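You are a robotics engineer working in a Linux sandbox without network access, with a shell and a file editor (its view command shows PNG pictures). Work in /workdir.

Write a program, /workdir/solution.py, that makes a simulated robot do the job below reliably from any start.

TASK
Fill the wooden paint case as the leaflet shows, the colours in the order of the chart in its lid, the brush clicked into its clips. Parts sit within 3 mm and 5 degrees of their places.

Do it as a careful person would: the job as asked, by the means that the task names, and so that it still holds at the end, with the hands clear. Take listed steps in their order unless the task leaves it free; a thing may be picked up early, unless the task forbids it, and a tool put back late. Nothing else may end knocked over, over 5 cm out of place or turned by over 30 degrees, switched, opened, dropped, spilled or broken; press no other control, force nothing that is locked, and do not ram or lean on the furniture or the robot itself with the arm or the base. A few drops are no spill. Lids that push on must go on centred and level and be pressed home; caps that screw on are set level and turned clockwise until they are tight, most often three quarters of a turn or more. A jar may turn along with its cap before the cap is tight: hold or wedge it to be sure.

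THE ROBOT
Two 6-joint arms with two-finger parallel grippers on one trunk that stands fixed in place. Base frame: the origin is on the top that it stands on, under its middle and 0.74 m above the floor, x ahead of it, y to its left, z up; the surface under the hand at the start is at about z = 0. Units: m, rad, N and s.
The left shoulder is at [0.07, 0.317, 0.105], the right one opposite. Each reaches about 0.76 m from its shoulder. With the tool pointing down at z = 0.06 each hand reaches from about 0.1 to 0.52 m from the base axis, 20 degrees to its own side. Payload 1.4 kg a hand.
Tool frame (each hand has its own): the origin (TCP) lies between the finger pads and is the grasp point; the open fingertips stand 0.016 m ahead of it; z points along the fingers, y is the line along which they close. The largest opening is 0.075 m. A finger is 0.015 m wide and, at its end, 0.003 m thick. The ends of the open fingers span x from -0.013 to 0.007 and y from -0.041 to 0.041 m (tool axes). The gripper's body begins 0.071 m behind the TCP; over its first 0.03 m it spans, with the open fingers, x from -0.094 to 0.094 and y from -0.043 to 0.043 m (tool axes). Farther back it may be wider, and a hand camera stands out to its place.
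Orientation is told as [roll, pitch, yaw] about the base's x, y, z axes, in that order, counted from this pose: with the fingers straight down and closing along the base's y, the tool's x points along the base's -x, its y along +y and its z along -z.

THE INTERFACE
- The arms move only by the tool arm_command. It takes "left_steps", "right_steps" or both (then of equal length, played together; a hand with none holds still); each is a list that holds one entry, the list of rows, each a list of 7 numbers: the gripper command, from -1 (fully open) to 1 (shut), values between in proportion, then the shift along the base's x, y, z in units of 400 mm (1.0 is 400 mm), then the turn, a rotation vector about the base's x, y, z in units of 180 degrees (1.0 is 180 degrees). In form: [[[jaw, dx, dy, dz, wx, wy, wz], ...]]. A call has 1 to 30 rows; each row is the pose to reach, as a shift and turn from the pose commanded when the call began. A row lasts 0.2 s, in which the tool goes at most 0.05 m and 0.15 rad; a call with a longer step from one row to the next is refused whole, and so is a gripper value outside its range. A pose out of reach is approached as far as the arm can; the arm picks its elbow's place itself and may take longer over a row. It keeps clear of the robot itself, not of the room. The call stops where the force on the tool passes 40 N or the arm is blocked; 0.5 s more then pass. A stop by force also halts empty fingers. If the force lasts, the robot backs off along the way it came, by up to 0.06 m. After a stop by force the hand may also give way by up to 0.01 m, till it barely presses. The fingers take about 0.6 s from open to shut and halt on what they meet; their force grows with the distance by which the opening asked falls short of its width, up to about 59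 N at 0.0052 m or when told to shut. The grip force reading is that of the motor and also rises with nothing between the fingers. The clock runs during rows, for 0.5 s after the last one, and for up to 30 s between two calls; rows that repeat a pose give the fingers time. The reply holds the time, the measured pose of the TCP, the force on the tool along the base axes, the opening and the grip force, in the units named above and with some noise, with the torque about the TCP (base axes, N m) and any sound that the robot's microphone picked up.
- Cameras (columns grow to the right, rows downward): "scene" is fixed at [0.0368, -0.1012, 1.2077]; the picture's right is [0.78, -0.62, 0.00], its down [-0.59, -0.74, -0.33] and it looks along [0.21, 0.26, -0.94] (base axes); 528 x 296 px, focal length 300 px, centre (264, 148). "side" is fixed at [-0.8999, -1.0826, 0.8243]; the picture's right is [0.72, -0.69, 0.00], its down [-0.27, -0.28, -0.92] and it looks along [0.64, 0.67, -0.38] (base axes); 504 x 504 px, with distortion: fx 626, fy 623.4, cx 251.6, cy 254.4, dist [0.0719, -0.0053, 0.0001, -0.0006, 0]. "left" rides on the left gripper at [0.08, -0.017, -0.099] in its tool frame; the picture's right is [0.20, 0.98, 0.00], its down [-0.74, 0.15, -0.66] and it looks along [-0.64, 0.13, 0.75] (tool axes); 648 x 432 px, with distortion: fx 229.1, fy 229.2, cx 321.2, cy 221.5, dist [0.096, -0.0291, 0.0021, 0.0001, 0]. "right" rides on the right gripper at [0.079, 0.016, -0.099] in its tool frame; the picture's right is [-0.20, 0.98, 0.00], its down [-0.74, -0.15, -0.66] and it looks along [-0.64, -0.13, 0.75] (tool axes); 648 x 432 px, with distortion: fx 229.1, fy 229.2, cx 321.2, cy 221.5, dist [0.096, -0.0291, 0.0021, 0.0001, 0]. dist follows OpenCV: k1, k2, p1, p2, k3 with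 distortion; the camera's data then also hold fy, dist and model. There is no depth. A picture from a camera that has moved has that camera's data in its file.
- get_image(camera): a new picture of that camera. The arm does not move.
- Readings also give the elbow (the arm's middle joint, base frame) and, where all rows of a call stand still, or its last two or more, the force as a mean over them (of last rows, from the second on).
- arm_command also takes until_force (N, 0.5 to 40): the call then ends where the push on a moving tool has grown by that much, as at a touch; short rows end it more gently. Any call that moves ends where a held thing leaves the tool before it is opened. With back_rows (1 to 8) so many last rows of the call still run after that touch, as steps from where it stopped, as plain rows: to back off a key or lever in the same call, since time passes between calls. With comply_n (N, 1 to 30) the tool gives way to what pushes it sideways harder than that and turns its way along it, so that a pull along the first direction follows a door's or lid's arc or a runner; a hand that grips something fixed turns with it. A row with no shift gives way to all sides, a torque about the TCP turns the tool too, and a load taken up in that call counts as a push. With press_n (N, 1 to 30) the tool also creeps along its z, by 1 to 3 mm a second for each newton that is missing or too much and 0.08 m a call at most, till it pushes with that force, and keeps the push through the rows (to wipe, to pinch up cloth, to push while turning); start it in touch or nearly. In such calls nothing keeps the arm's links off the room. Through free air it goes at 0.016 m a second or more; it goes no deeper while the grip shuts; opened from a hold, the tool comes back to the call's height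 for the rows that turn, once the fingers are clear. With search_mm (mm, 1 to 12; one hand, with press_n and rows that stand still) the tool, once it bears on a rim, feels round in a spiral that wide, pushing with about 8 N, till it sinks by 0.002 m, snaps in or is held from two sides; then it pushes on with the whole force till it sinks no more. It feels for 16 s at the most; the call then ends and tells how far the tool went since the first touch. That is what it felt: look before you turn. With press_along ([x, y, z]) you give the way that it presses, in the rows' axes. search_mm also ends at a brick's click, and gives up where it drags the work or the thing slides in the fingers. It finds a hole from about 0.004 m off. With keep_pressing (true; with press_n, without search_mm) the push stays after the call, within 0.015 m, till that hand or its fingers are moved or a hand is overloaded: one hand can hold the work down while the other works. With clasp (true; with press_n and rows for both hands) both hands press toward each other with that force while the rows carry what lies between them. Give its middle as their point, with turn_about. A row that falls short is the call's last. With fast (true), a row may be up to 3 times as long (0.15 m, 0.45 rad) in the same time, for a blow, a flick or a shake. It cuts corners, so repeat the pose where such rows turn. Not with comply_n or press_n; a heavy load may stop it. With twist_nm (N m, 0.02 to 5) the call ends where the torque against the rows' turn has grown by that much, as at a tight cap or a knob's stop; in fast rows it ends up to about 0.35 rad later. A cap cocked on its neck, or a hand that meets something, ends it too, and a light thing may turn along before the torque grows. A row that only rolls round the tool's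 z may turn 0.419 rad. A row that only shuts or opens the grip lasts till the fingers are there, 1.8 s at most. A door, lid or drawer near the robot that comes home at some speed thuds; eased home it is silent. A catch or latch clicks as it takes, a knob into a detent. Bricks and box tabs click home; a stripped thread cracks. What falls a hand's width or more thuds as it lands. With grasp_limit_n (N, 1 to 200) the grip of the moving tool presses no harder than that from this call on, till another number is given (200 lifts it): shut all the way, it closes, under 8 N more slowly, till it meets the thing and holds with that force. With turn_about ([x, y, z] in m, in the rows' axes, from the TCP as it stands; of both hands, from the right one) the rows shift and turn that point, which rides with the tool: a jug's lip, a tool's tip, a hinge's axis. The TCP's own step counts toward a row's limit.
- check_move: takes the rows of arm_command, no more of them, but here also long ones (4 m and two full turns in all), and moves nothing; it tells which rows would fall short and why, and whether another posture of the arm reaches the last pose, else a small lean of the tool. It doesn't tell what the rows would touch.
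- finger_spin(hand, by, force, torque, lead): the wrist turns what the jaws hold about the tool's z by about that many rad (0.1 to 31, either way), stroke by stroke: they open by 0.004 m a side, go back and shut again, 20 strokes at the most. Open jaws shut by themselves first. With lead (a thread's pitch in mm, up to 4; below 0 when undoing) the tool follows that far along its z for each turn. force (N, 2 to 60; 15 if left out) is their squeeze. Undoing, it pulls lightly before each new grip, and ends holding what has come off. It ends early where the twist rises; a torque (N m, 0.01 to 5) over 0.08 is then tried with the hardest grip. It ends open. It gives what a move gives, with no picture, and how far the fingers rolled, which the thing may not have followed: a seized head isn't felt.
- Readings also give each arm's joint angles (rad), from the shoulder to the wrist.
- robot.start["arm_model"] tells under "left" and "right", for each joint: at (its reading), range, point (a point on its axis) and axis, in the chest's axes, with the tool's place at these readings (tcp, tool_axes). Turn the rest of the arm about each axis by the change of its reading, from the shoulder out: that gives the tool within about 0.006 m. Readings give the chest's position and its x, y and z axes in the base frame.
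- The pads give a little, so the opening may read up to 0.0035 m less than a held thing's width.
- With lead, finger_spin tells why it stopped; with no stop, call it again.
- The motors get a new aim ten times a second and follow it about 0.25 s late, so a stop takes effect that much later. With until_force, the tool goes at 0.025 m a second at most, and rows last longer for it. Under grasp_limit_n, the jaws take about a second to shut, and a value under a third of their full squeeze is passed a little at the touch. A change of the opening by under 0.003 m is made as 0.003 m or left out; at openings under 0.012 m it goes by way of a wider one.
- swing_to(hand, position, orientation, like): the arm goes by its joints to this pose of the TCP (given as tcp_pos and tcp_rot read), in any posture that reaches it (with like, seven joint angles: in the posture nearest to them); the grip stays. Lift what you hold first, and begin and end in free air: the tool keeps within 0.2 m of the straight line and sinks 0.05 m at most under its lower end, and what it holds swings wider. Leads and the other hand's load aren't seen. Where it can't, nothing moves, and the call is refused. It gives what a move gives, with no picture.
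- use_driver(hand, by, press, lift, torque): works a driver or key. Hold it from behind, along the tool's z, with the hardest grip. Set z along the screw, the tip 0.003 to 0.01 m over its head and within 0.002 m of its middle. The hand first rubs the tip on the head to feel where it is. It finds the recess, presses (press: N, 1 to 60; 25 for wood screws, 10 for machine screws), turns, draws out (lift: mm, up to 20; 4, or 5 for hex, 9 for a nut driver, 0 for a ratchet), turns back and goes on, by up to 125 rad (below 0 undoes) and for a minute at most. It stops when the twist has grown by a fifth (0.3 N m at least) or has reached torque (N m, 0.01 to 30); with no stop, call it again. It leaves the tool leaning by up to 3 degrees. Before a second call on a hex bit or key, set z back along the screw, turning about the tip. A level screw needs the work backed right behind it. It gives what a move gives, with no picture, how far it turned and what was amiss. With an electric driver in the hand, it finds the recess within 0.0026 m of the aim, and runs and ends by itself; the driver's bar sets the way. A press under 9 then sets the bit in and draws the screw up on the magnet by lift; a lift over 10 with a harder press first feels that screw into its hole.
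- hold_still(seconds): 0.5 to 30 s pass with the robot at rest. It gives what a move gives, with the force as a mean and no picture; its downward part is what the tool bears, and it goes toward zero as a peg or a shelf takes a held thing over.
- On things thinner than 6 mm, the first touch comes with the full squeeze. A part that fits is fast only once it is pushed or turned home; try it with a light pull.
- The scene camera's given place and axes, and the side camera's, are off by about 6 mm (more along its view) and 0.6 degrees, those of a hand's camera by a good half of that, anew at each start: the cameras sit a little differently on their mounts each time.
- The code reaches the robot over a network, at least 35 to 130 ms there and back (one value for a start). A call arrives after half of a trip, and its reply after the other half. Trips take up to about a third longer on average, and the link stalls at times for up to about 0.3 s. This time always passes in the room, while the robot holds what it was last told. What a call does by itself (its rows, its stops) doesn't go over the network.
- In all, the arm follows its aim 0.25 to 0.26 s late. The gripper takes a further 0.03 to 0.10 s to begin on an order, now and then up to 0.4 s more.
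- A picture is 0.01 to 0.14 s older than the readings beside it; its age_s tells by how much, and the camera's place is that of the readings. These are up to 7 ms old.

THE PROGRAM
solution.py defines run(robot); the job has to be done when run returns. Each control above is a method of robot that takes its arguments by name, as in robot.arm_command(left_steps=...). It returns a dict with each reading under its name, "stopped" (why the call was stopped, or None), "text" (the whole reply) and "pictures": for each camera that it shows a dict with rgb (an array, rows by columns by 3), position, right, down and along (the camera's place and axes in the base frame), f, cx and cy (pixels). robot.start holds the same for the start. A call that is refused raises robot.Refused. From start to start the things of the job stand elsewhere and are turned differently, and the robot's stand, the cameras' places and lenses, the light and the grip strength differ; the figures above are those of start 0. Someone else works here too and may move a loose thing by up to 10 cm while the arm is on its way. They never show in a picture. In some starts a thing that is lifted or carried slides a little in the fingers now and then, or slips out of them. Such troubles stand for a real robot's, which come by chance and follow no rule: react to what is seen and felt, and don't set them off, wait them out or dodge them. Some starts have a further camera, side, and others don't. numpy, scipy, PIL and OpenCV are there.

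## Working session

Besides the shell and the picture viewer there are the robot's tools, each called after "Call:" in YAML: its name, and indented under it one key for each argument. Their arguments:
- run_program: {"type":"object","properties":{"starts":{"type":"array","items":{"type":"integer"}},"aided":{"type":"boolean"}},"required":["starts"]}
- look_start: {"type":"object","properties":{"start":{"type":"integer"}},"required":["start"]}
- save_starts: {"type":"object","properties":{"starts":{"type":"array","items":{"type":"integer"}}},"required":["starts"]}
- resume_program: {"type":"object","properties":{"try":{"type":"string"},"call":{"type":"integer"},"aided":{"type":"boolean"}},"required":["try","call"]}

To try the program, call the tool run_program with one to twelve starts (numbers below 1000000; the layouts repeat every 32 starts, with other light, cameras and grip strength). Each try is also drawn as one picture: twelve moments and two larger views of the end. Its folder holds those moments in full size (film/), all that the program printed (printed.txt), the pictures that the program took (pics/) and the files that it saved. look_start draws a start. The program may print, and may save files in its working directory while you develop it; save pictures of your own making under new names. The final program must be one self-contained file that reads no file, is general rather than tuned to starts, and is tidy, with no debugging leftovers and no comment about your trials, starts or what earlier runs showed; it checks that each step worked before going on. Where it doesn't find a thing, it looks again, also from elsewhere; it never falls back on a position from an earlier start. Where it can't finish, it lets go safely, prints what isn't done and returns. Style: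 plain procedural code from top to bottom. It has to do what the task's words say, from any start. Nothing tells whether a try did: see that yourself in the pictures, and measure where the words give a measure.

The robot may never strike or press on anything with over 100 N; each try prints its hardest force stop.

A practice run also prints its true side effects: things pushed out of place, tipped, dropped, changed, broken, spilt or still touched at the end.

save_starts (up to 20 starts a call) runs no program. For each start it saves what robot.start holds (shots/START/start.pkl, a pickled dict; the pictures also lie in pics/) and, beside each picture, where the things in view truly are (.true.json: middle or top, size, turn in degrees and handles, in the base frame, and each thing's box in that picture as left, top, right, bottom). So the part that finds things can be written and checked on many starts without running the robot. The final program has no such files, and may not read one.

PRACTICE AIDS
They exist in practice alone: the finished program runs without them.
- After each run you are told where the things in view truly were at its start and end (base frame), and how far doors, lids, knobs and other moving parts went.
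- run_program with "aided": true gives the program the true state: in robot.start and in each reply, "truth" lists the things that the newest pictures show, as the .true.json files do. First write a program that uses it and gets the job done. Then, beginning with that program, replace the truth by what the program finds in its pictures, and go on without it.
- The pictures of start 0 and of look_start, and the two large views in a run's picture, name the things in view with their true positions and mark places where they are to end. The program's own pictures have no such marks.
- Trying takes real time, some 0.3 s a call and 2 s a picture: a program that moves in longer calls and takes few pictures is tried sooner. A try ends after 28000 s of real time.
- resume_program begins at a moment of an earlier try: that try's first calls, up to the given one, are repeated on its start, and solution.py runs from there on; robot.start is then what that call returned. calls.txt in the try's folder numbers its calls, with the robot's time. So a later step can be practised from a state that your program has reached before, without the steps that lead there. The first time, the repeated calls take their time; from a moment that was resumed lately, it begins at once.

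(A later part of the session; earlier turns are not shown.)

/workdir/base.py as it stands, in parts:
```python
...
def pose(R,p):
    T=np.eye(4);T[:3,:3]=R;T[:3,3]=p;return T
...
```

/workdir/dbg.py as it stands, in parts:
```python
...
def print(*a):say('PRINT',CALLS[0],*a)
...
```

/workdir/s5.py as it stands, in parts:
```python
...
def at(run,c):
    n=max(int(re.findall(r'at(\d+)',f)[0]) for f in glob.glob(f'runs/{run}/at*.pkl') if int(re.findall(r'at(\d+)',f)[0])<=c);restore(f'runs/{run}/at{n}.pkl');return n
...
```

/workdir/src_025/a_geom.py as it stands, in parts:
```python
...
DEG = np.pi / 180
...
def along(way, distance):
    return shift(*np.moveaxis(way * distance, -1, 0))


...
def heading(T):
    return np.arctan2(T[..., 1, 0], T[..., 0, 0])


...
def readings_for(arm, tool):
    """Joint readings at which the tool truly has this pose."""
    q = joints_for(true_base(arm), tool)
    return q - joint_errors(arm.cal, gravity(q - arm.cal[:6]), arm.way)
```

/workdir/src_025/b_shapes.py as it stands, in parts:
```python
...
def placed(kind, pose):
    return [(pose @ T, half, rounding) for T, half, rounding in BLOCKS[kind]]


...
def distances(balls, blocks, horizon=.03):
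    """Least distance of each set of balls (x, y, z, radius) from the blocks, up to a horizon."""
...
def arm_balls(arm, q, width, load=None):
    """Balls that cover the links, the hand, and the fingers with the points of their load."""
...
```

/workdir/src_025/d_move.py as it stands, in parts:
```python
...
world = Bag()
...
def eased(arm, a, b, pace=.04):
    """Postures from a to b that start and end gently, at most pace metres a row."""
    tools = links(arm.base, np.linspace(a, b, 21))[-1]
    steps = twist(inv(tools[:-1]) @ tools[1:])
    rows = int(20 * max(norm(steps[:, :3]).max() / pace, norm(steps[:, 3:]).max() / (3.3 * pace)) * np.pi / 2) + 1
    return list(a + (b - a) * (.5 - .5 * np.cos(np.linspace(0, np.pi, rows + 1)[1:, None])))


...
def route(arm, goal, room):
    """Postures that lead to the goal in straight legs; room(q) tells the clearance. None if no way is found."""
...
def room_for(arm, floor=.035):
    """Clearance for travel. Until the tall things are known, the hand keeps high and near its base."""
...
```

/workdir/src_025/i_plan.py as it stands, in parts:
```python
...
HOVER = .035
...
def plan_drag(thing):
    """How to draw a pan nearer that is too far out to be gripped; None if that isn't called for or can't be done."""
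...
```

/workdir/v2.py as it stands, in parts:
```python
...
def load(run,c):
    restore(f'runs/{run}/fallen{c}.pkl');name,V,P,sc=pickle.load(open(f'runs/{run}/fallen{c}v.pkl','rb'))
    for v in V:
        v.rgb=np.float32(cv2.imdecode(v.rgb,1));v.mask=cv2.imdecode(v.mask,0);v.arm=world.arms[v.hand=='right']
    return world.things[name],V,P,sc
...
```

```bash
cd /workdir && cat src/j_handle.py
```

```text
# ---------------------------------------------------------------- handling the parts

def tool_now(arm):
    return true_tool(arm, arm.q)


def steer(arm, tools, pushes=None, pace=.012):
    """Move through true tool poses, allowing for sag and friction; at each, push with the given force."""
    aims, q, lag = [arm.aim], arm.q, arm.drag
    for tool, push in zip(tools, np.zeros((len(tools), 3)) if pushes is None else pushes):
        goal = readings_for(arm, tool)
        q, lag = goal, np.clip(lag + 4 * (goal - q), -FRICTION, FRICTION)
        aims.append(np.clip(goal + arm.sag + lag + give(goal, push), LOWER - .01, UPPER + .01))
    return play(arm, [q for a, b in zip(aims, aims[1:]) for q in eased(arm, a, b, pace)] + aims[-1:])


def reach(arm, tool, tolerance=1.2 * MM):
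    """Bring the tool to a pose in free air."""
    for _ in range(5):
        steer(arm, [tool])
        note_sag(arm, .6)
        if norm((tool - tool_now(arm))[:3, 3] * [1, 1, .7]) < tolerance:
            break


def relax(arm):
    """Stop pushing."""
    steer(arm, [tool_now(arm)], [[0, 0, -.3]])


def draw_back(arm):
    """Raise the tool: straight up if that is within reach and has room, or else at a slant."""
    size = np.linspace(0, 1.5, 150)
    jolt = RANDOM.normal(size=(len(size), 6)) * size[:, None] * [.012, .012, 0, .04, .1, .03]
    ends = shift(jolt[:, 0], jolt[:, 1], HOVER) @ tool_now(arm) @ motion(jolt * [0, 0, 0, 1, 1, 1])
    start = np.clip(arm.q, LOWER, UPPER)
    steps = start + np.multiply.outer([.2, .4, .7, 1], readings_for(arm, ends) - start)
    room = room_for(arm, floor=0.)(steps.reshape(-1, 6)).reshape(4, -1)
    steer(arm, [ends[(np.minimum(room, .005).sum(0) - .005 * size).argmax()]])


def set_jaws(arm, opening, **options):
    play(arm, [arm.aim] * 3, opening, **options)


def locate(view, thing, spread=spread_of(2, 1.5, .5, 2)):
    """Bring a thing's pose up to date; tells whether the picture bears it out."""
    fit = thing.pose is not None and measure(view, thing, thing.pose, spread)
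    if fit and fit.support > SUPPORT[thing.kind]:
        set_pose(thing, fit.place)
        return True
    return False


# How far a part may be from where it was gripped, in the tool's axes: as it is, and after it has slid.
IN_GRIP = np.diag(np.r_[np.array([1.2, .4, 1.2]) * MM, np.array([.6, 2, .6]) * DEG])
SLID = np.diag(np.r_[np.array([4, .6, 4]) * MM, np.array([1.5, 10, 1.5]) * DEG])


def look_at_load(arm):
    """Take a picture and measure how the part sits in the fingers."""
    thing, view = arm.held, look(arm)
    if arm.width < .003:
        raise Trouble(f'the {thing.name} has slipped out')
    tool = view.pose @ inv(true_mount(arm))
    tight, loose = (measure(view, thing, tool @ thing.gripped, adjoint(inv(thing.gripped)) @ s)
                    for s in (IN_GRIP, SLID))
    if tight and loose.support > SUPPORT[thing.kind] and loose.clarity > tight.clarity + .1:
        thing.in_hand = thing.gripped = true_mount(arm) @ loose.pose
    elif tight and tight.support > SUPPORT[thing.kind]:
        thing.in_hand = true_mount(arm) @ tight.pose
    thing.pose = tool @ thing.in_hand
    return view


def check_way_up(view, pan):
    """Only a close look tells which way up the white pan has landed."""
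    flipped = pan.pose @ shift(0, 0, 15.3 * MM) @ DOWN
    upright = min(pan.pose, flipped, key=tilt_of)
    if tilt_of(upright) < 20 * DEG and slab_shown(view, upright) == (upright is flipped):
        pan.pose, pan.fallen = flipped, upright is not flipped
        raise Trouble('the white pan lies the other way up')


def take_hold(thing, pick):
    """Go to the part, making sure of its place on the way, and shut the fingers on it."""
    arm, width = pick.arm, pick.grip['width']

    def tool(distance):
        return along(pick.way, distance) @ settled(thing.pose) @ pick.hold

    travel(arm, readings_for(arm, tool(HOVER)), width + PICK_GAP)
    planned, view = thing.pose, look(arm)
    learn_from(view)
    if not locate(view, thing, spread_of(3, 2, .5, 4)):
        thing.pose = None if thing.fallen else thing.pose
        lose(world.things['case'] if thing.done else thing)
        identify([view])
        raise Trouble(f'the {thing.name} is not where it was')
    if norm(twist(inv(planned) @ thing.pose) * [1, 1, .7, .05, .05, .05 * (thing.kind != 'dipper')]) > .012:
        raise Trouble(f'the {thing.name} has been moved')
    reach(arm, tool(.016), 2 * MM)
    view = look(arm)
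    if not locate(view, thing):
        raise Trouble(f'the {thing.name} is out of sight')
    if thing.name == 'white' and thing.dropped:
        check_way_up(view, thing)
    reach(arm, tool(0))
    if thing.kind == 'brush' and apply(pick.grip['pose'], TIP)[:, 2].min() > -.004:
        steer(arm, [tool(0)], [[0, 0, -1.5]])  # it lies flat, so the fingertips go right down
    set_jaws(arm, 0, grasp_limit_n=SQUEEZE[thing.kind])
    if not .5 * width - .001 < arm.width < width + .004:
        raise Trouble(f'the {thing.name} is not between the fingers')


def pick_up(thing, pick):
    arm = pick.arm
    thing.holds_tried, thing.ways_tried = thing.holds_tried + [pick.grip['pose']], []
    take_hold(thing, pick)
    error = twist(inv(tool_now(arm)) @ settled(thing.pose) @ pick.hold)
    thing.in_hand = thing.gripped = motion(error * [1, 0, 1, 0, 1, 0]) @ inv(pick.hold)
    arm.held, thing.held, thing.body = thing, True, None
    steer(arm, [along(pick.way, HOVER) @ tool_now(arm)], pace=.02)
    look_at_load(arm)


def held_costs(arm, paths):
    grip = np.array([(inv(arm.held.in_hand), arm.width + .001, 0)], GRIP)
    return put_costs(arm, paths, grip, obstacles(arm, [arm.held.name]), SLACK)[:, 0]


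def let_go(arm, thing):
    """Open as far as there is room, and draw back."""
    relax(arm)
    widths = arm.width + np.array([.0045, .007, .01, .014])
    room = clearance(arm, np.tile(np.clip(arm.q, LOWER, UPPER), (len(widths), 1)), widths, obstacles(arm, [thing.name]))
    set_jaws(arm, widths[max(0, (room > min(.0015, room[0] - 1e-4)).sum() - 1) * (room[0] > .0005)])
    arm.held, thing.held = None, False
    draw_back(arm)


def set_down(arm, spots):
    """Stand the part on the table, where it can be gripped anew; or, if this grip can't, tip it toward upright."""
    thing, (paths, onward) = arm.held, spots
    drops = np.arange(2 if thing.kind in SMALL else 4)
    rests, extra = shift(0, 0, 5 * MM * drops), 8 * drops
    if thing.kind in SMALL:
        turned, left = tipped(thing.kind, thing.in_hand)
        rests, extra = np.vstack([rests, grounded(thing.kind, turned)]), np.r_[extra, left + 6]
    paths = paths[:, None, None] @ TURNS[thing.kind][:, None, None] @ rests[:, None]
    cost = np.broadcast_to(onward[:, None, None] / (1 + 3 * thing.fallen) + extra, paths.shape[:3]).ravel()
    paths = paths.reshape(-1, len(LIFTS), 4, 4)
    cost = cost + held_costs(arm, paths) + RANDOM.uniform(0, .5 * len(thing.holds_tried), len(cost))
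    if not np.isfinite(cost).any():
        raise Trouble(f'there is nowhere to set the {thing.name} down')
    path = paths[cost.argmin()]
    travel(arm, readings_for(arm, path[-1] @ inv(thing.in_hand)))
    learn_from(look_at_load(arm))
    reach(arm, path[1] @ inv(thing.in_hand), 2 * MM)
    steer(arm, [path[0] @ inv(thing.in_hand)] * 2, [[0, 0, 0], [0, 0, -1]], .005)
    pose, thing.fallen = tool_now(arm) @ thing.in_hand, thing.kind in SMALL and tilt_of(path[0]) > 10 * DEG
    thing.pose = pose if thing.fallen else level(pose, .004 * (thing.kind == 'brush'))
    let_go(arm, thing)
    view = look(arm)
    if thing.fallen or not locate(view, thing, spread_of(3, 2, .5, 5)):
        lose(thing)
        identify([view])


def off_seat(thing, pose):
    """How far a part at this pose is from its place: sideways, upward and in tilt."""
    place = SEATS[thing.name]
    T = inv(world.things[place.parent].pose @ place.home) @ pose
    return norm(T[:2, 3]), T[2, 3], np.arcsin(min(1, norm(T[2, :1 if thing.kind == 'brush' else 2])))


def slide_in(arm, tools, lead):
    """Dip the leading end in, slide up to the wall and level out, with a light push and a little shaking.

    If the part comes to rest on the rim, it is tried again a little to either side.
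    """
    def push(path, steps):
        steer(arm, [path[step[0]] for step in steps], apply(spin(2, lead), np.array(steps)[:, 1:] * [1, 1, -1]), .006)

    across, highest = spin(2, lead)[:3, 1], -np.inf
    across *= np.sign(across @ tools[HOME, :3, 0]) * (1 if arm.held.kind == 'pan' else .6)
    for offset in np.array([.2, 1.5, -1.1, 2.7, -2.3, 0, 3.9, -3.5]) * MM:
        path = along(across, offset) @ tools
        push(path, [(READY, 0, 0, 0), (READY, 0, 0, 0), (DIPPED, 0, 0, 0), (DIPPED, 0, 0, 1), (DIPPED, 0, 1.1, 1.3),
                    (DIPPED, 0, -1.1, 1.3), (DIPPED, 0, 0, 1.3)])
        height = tool_now(arm)[2, 3] - path[DIPPED, 2, 3]
        highest = max(highest, height)
        if height < max(2.1 * MM, highest - 3 * MM):
            push(path, [(AGAINST, .8, .6, 1.5), (AGAINST, 1.2, -.6, 1.5), (AGAINST, 1.2, 0, 2),
                        (HOME, .5, 0, 2), (HOME, 0, .8, 2.5), (HOME, -.8, 0, 2.5), (HOME, 0, -.8, 2.5),
                        (HOME, .4, 0, 2.5), (HOME, 0, 0, 1.2)])
            return


def click_in(arm, tools):
    """Lay the brush into the clips and press it, harder and harder, until it is heard to snap in.

    It snaps in at one place only, which the camera may not be able to tell, so it is tried further along as well.
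    """
    axis, across = (tools[HOME] @ arm.held.in_hand)[:3, :2].T
    world.heard = ''
    for offset in np.array([0, -1.8, 1.8, -3.6, 3.6, -5.4, 5.4]) * MM:
        home = along(axis, offset) @ tools[HOME]
        steer(arm, [shift(0, 0, 3 * MM) @ home] + [home] * 4,
              np.outer([0, 0, .8, -.8, 0], across) - np.outer([0, 1.5, 2, 2, 2], [0, 0, 1]), .006)
        for force in (12, 19, 26, 32)[:2 + len(arm.held.ways_tried)]:
            if 'snap' not in world.heard:
                steer(arm, [home], [[0, 0, -force]], .008)
        steer(arm, [home], [[0, 0, -1]])
        if 'snap' in world.heard:
            return True
    return False


def find_parent(view, parent):
    """Make sure of the place of what a part goes into; if it is not there, the case has to be looked for."""
    if not locate(view, parent) and not locate(view, parent, spread_of(6, 5, 1, 3)):
        lose(world.things['case'])
        identify([view])
        raise Trouble(f'the {parent.name} is not where it was')


def put_in(arm):
    """Put the part into its seat, and let go only when it is seen to be in; False if this grip doesn't get it there."""
    thing = arm.held
    place = SEATS[thing.name]
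    parent = world.things[place.parent]
    while len(thing.ways_tried) < 3:
        cost = held_costs(arm, seat_paths(thing)) + sum(2 * (place.leads == lead) for lead in thing.ways_tried)
        if not np.isfinite(cost).any():
            return False
        k = cost.argmin()
        thing.ways_tried.append(place.leads[k])
        travel(arm, readings_for(arm, seat_paths(thing)[k, ABOVE] @ inv(thing.in_hand)))
        view = look_at_load(arm)
        learn_from(view)
        find_parent(view, parent)
        if np.isinf(held_costs(arm, seat_paths(thing)[k, None])[0]):
            continue
        for _ in range(4):
            reach(arm, seat_paths(thing)[k, READY] @ inv(thing.in_hand), .9 * MM)
            locate(look_at_load(arm), parent, spread_of(1, 1, .3, .5))
            if norm((seat_paths(thing)[k, READY] - thing.pose)[:2, 3]) < 1.2 * MM:
                break
        tools = seat_paths(thing)[k] @ inv(thing.in_hand)
        if thing.kind == 'brush':
            seated = click_in(arm, tools)
        else:
            slide_in(arm, tools, heading(parent.pose) + place.leads[k])
            locate(look_at_load(arm), parent, spread_of(1.5, 1.5, .4, .6))
            sideways, upward, _ = off_seat(thing, thing.pose)
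            seated = sideways < 7 * MM and upward < 4.3 * MM
        if seated:
            let_go(arm, thing)
            thing.pose, thing.done, thing.fallen = parent.pose @ place.home, True, False
            check_seat([look(arm)], thing)
            return True
        relax(arm)
        draw_back(arm)
    return False


def fit_at_seat(view, thing):
    """Fit a part in its seat, or near it if that is clearly better; None if the picture doesn't show the seat.

    A part that fell there does not get the benefit of the doubt.
    """
    place = SEATS[thing.name]
    parent = world.things[place.parent]
    if not locate(view, parent):
        return None
    home, upright = parent.pose @ place.home, Bag(name=thing.name, kind=thing.kind, fallen=False, held=False)
    tight, loose = (measure(view, upright, home, s) for s in (spread_of(.7, .7, 1, 1), spread_of(3, 3, 7, 5)))
    if not tight or tight.share < .4:
        return None
    askew = loose.support > tight.support if thing.fallen else loose.clarity > max(.7, tight.clarity + .16)
    fit = loose if askew else tight
    fit.offset = inv(home) @ fit.place
    return fit


def check_seat(views, thing):
    """Judge by the middling one of these pictures whether a part sits in its place; False if they leave that open."""
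    if thing.kind == 'brush':
        return True
    fits = sorted(filter(None, [fit_at_seat(view, thing) for view in views]), key=lambda fit: fit.support)
    if not fits:
        return False
    place, fit = SEATS[thing.name], fits[(len(fits) - 1) // 2]
    if fit.support > (.85 if thing.kind == 'eraser' else .68):
        home = world.things[place.parent].pose @ place.home
        sideways, upward, tilt = off_seat(thing, home @ fit.offset)
        thing.done = sideways < 2.5 * MM and upward < 2 * MM and tilt < 5 * DEG
        thing.pose, thing.fallen = home if thing.done else home @ fit.offset, False
    elif len(fits) > 2 or fit.support < .7 * SUPPORT[thing.kind]:
        lose(thing)
    else:
        return False
    return True


def drag(thing, pick):
    """Hook the fingertips over a pan and draw it over the table; it has to be found again afterward."""
    arm = pick.arm
    travel(arm, readings_for(arm, along(pick.way, HOVER) @ thing.pose @ pick.hold), 0)
    locate(look(arm), thing, spread_of(4, 2, .5, 4))
    start = settled(thing.pose) @ pick.hold
    reach(arm, shift(0, 0, 7 * MM) @ start, 2 * MM)
    steer(arm, [start], [[0, 0, -2]], .006)
    steer(arm, along(pick.pull, np.linspace(.2, 1, 5)[:, None]) @ start, [[0, 0, -2]] * 5, .005)
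    thing.pose = along(pick.pull, .5) @ thing.pose
    lose(thing)
    relax(arm)
    draw_back(arm)


def put_aside(thing):
    pick = thing.kind in GRIPS and plan_pick(thing, direct=False)
    if not pick:
        raise Trouble(f'the {thing.name} cannot be gripped')
    pick_up(thing, pick)
    set_down(pick.arm, pick.spots)


def in_the_way(goal):
    """The things that the case would run into on its way to this pose."""
    case = world.things['case']
    blocks = [b for share in (.3, .6, 1) for b in placed('case', along((goal - case.pose)[:3, 3], share) @ case.pose)]

    def gap(thing, blocks):
        return distances(as_balls(apply(thing.pose, surface_points(thing.kind))), blocks)

    return [thing for thing in world.things.values() if thing.pose is not None and thing is not case and not thing.done
            and gap(thing, blocks) < min(.006, gap(thing, placed('case', case.pose)) - .001)]


def hardship(thing):
    """How hard it is to get at the part and at its seat. A part that is not found is taken to be under the lid."""
    case = world.things['case']
    if thing.pose is None:
        return 60 + 500 * world.case_shift @ case.pose[:3, 1]
    pick = best_pick(thing, fallen_grips(thing) if thing.fallen else GRIPS[thing.kind], lambda arm, useful: 0)
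    rough = (not pick and thing.kind in SMALL and not thing.fallen
             and best_pick(thing, rough_grips(thing.kind), lambda arm, useful: 5))
    seat_cost = min((seat_costs(arm, thing) + GRIPS[thing.kind]['cost']).min() for arm in world.arms)
    pick = pick or rough or plan_drag(thing)
    return (pick.cost if pick else 60) + min(seat_cost, 60)


def case_astray():
    return norm(world.case_shift) > CASE_PLAY + .005


def better_case_pose(thing):
    """Where the case should stand to make this part easier; None if moving it would not help."""
    case = world.things['case']
    now, best, least = case.pose, None, hardship(thing) - 3 + 25 * case_astray()
    for distance, way in grid([CASE_PLAY, 2 * CASE_PLAY], heading(now) + np.arange(0, 360, 30) * DEG):
        goal = shift(*distance * np.array([np.cos(way), np.sin(way), 0]) - world.case_shift) @ now
        blocking = in_the_way(goal)
        corners = apply(goal, surface_points('case'))
        on_table = (corners[:, :2] @ WALL_NORMALS < world.table_reach).all()
        free = (distances(as_balls(corners), BLOCKS['stand']) > .01
                and all(t.kind in GRIPS and t is not thing for t in blocking))
        if on_table and free and norm((goal - now)[:3, 3]) > .01:
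            set_pose(case, goal)
            cost = hardship(thing) + len(blocking) + 25 * (distance > CASE_PLAY)
            set_pose(case, now)
            if cost < least:
                best, least = goal, cost
    return best


def slide_case(goal):
    """Clear the way, and slide the case over the table by a clip of the insert."""
    case, insert = world.things['case'], world.things['insert']
    for thing in in_the_way(goal):
        put_aside(thing)
    pick = best_pick(insert, GRIPS['insert'], lambda arm, useful: 0)
    if not pick or in_the_way(goal):
        raise Trouble('the case cannot be moved')
    arm, push = pick.arm, np.array([0, 0, -1.])
    take_hold(insert, pick)
    start, way, case.body = tool_now(arm), (goal - case.pose)[:3, 3] * [1, 1, 0], None
    for share in np.minimum(1, np.arange(1, 36) * .006 / norm(way)):
        steer(arm, [along(way, share) @ start], [push], .006)
        miss = share * way - (tool_now(arm) - start)[:3, 3]
        push[:2] = np.clip(push[:2] + 120 * miss[:2], -12, 12)
        if share == 1 and norm(miss[:2]) < .003:
            break
    before = case.pose
    set_pose(case, level(tool_now(arm) @ inv(start) @ case.pose))
    world.case_shift = world.case_shift + (case.pose - before)[:3, 3] * [1, 1, 0]
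    let_go(arm, insert)
    find_parent(look(arm), insert)
```

```bash
cd /workdir && ls runs/025_start280 | grep -v '^at' | head -30; ls runs/025_start280/film; ls runs/025_start280/pics | grep -E '^5[2-4]' | grep png; grep -n -A1 '!! 531' runs/025_start280/log.txt | cut -c1-400; cat > za.py <<'E'
from s5 import *
run='025_start280';JL=pickle.load(open(f'runs/{run}/joints.pkl','rb'))
for j in JL:
    if 526<=j[0]<=542:print(j[0],j[1],np.round(j[2]/DEG,1),np.round(j[3]/DEG,1),np.round(j[4],1))
at(run,530);arm=world.arms[0];print(world.things['case'].pose.round(3));print(world.things['black'].pose.round(3))
E
python3 za.py
```

```text
calls.txt
end.pkl
film
film.png
fits.pkl
joints.pkl
log.txt
pics
printed.txt
solution.py
survey.pkl
00_0s.png
01_64s.png
02_109s.png
03_258s.png
04_407s.png
05_622s.png
06_867s.png
07_1209s.png
08_1492s.png
09_1850s.png
10_2178s.png
11_2613s.png
520_left.png
524_left.png
527_left.png
533_left.png
535_left.png
537_left.png
541_left.png
543_left.png
545_left.png
251:   !! 531 stopped in row 29 (left hand): the arm was blocked (forearm on somethi ['the left forearm leant on something, up to 17 N', 'stopped in row 29 (left hand): the arm was blocked (forearm on something outside); the commanded pose is now the measured one', 'the left forearm l
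252-PRINT 531 the left arm stopped in row 29 (left hand): the arm was blocked (forearm on something outside); the commanded pose is now the measured one
526 left [ -4.4  28.2  88.5  51.6   0.4 -27.5] [ -3.2  27.7  90.2  57.4  -3.9 -25.9] [-4.8  5.6  0.5]
527 left [ -3.3  28.1  89.6  57.8  -4.1 -26.1] [ -3.1  28.   89.8  58.2  -4.2 -25.8] [-1.1  0.2 -0.1]
528 left [ -3.3  28.1  89.6  57.8  -4.1 -26.1] [ -3.2  28.1  89.6  58.   -4.3 -25.9] [0.1 0.4 0. ]
529 left [ -3.1  26.6  82.9  65.9  -4.5 -25.9] [ -3.1  26.9  83.3  65.6  -4.3 -25.8] [ 0.   1.5 -1.1]
533 left [ 18.9  58.7  55.1  -6.6   7.8 -82.5] [ 18.9  58.8  55.2  -6.6   7.9 -82.5] [-0.2 -0.4 -0.5]
534 left [ 19.1  64.9  58.1  -6.7   8.1 -82.8] [ 19.1  64.6  57.8  -6.3   8.1 -82.7] [0.  0.1 0.1]
536 left [ 18.6  80.3  29.1   7.1   8.4 -82.5] [ 18.6  79.5  29.5   6.6   8.3 -82.5] [ 0.9 -0.3  1.1]
537 left [ 18.4  80.6  28.9   7.5   8.4 -82.8] [ 18.5  80.6  28.6   7.6   8.3 -82.6] [ 2.6  1.7 -0.6]
538 left [ 18.3  79.7  29.8   6.9   8.5 -82.9] [ 18.4  80.3  29.5   6.9   8.3 -82.9] [0.2 0.2 0. ]
539 left [ 18.6  79.5  29.2   7.3   8.6 -82.6] [ 18.5  80.4  28.3   8.1   8.4 -82.8] [-3.4 -0.6  0.3]
540 left [ 18.7  81.5  31.3   7.9   8.1 -82. ] [ 18.7  80.2  30.6   5.2   8.5 -82.3] [-2.8  0.1  1.7]
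541 left [ 19.3  60.   73.6 -13.6   8.7 -81.8] [ 19.1  59.5  72.6 -16.2   8.5 -82.5] [ 0.1 -0.4  1.4]
542 left [ 19.2  59.   73.7 -16.5   8.6 -82.2] [ 19.1  59.2  73.4 -17.1   8.6 -82.4] [ 0.7  0.2 -0.3]
[[ 0.4  0.9 -0.   0.5]
 [-0.9  0.4  0.   0.2]
 [ 0.   0.   1.  -0. ]
 [ 0.   0.   0.   1. ]]
[[ 0.3 -0.9  0.   0.8]
 [ 0.9  0.3  0.   0.5]
 [-0.   0.   1.   0. ]
 [ 0.   0.   0.   1. ]]
```

```bash
cd /workdir && cat > za.py <<'E'
from s5 import *
np.set_printoptions(precision=3,suppress=True)
run='025_start280';JL=pickle.load(open(f'runs/{run}/joints.pkl','rb'))
at(run,530);arm=world.arms[0];C0=world.things['case'].pose;print('case',C0[:3,3],heading(C0)/DEG)
p=plan_drag(world.things['black']);g=readings_for(arm,along(p.way,HOVER)@world.things['black'].pose@p.hold);print('goal',g/DEG)
room=room_for(arm);print('room',room(np.array([g,arm.aim])))
def det(q):
    b,h,t=arm_balls(arm,q[None],np.array([.01]))
    return np.round([distances(b[0][:,None],placed('case',C0),.2)*1e3]).astype(int).tolist()
print(det(g))
for k in range(4):
    path=route(arm,g,room);print(np.round(np.array(path)/DEG).tolist())
    Q=np.array([q for a,b in zip([arm.aim]+path,path) for q in eased(arm,a,b)]);print(len(Q),np.round(room(Q)*1e3).astype(int).tolist())
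ims=[cv2.imread(f'runs/{run}/pics/{n}_left.png') for n in(527,533)]
f=cv2.imread(f'runs/{run}/film/07_1209s.png');print(f.shape)
cv2.imwrite('v/a.png',np.vstack([np.hstack(ims),cv2.resize(f,(1296,int(f.shape[0]*1296/f.shape[1])))]))
E
python3 za.py
```

```text
case [ 0.462  0.209 -0.001] -65.0364029390756
goal [ 19.062  64.88   58.143  -6.657   8.119 -82.772]
room [-0.021  0.021]
[[148, 140, 141, 153, 109, 72, 38, 12, 4, 11, 74, 82, 45]]
[[-5.0, 15.0, 80.0, 59.0, 1.0, -48.0], [11.0, 26.0, 56.0, 43.0, -1.0, -64.0], [19.0, 65.0, 58.0, -7.0, 8.0, -83.0]]
31 [24, 20, 21, 30, 30, 30, 30, 30, 30, 30, 25, 30, 30, 30, 30, 30, 30, 30, 30, 30, 29, 29, 29, 30, 30, 22, 3, -1, -7, -17, -21]
[[1.0, 6.0, 69.0, 63.0, 4.0, -39.0], [16.0, 39.0, 65.0, 23.0, 2.0, -53.0], [19.0, 65.0, 58.0, -7.0, 8.0, -83.0]]
30 [25, 19, 22, 30, 30, 30, 30, 30, 30, 30, 30, 30, 30, 30, 30, 30, 30, 30, 29, 23, 14, 10, 10, 12, 26, 30, 9, 1, -15, -21]
[[-5.0, 16.0, 76.0, 57.0, -4.0, -35.0], [9.0, 26.0, 53.0, -3.0, -6.0, -57.0], [19.0, 65.0, 58.0, -7.0, 8.0, -83.0]]
44 [24, 16, 29, 30, 30, 30, 30, 30, 30, 30, 30, 30, 30, 30, 30, 30, 30, 30, 30, 30, 30, 30, 30, 30, 30, 30, 30, 30, 29, 29, 29, 29, 29, 30, 30, 30, 19, 4, -3, -1, 0, -9, -18, -21]
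[[-3.0, 16.0, 77.0, 63.0, -2.0, -48.0], [13.0, 35.0, 58.0, 1.0, 22.0, -89.0], [19.0, 65.0, 58.0, -7.0, 8.0, -83.0]]
40 [25, 18, 20, 30, 30, 30, 30, 30, 30, 30, 30, 23, 17, 30, 30, 30, 30, 30, 30, 29, 29, 29, 29, 29, 29, 29, 29, 29, 29, 29, 30, 30, 30, 16, 3, -1, 1, -6, -17, -21]
(400, 640, 3)
```

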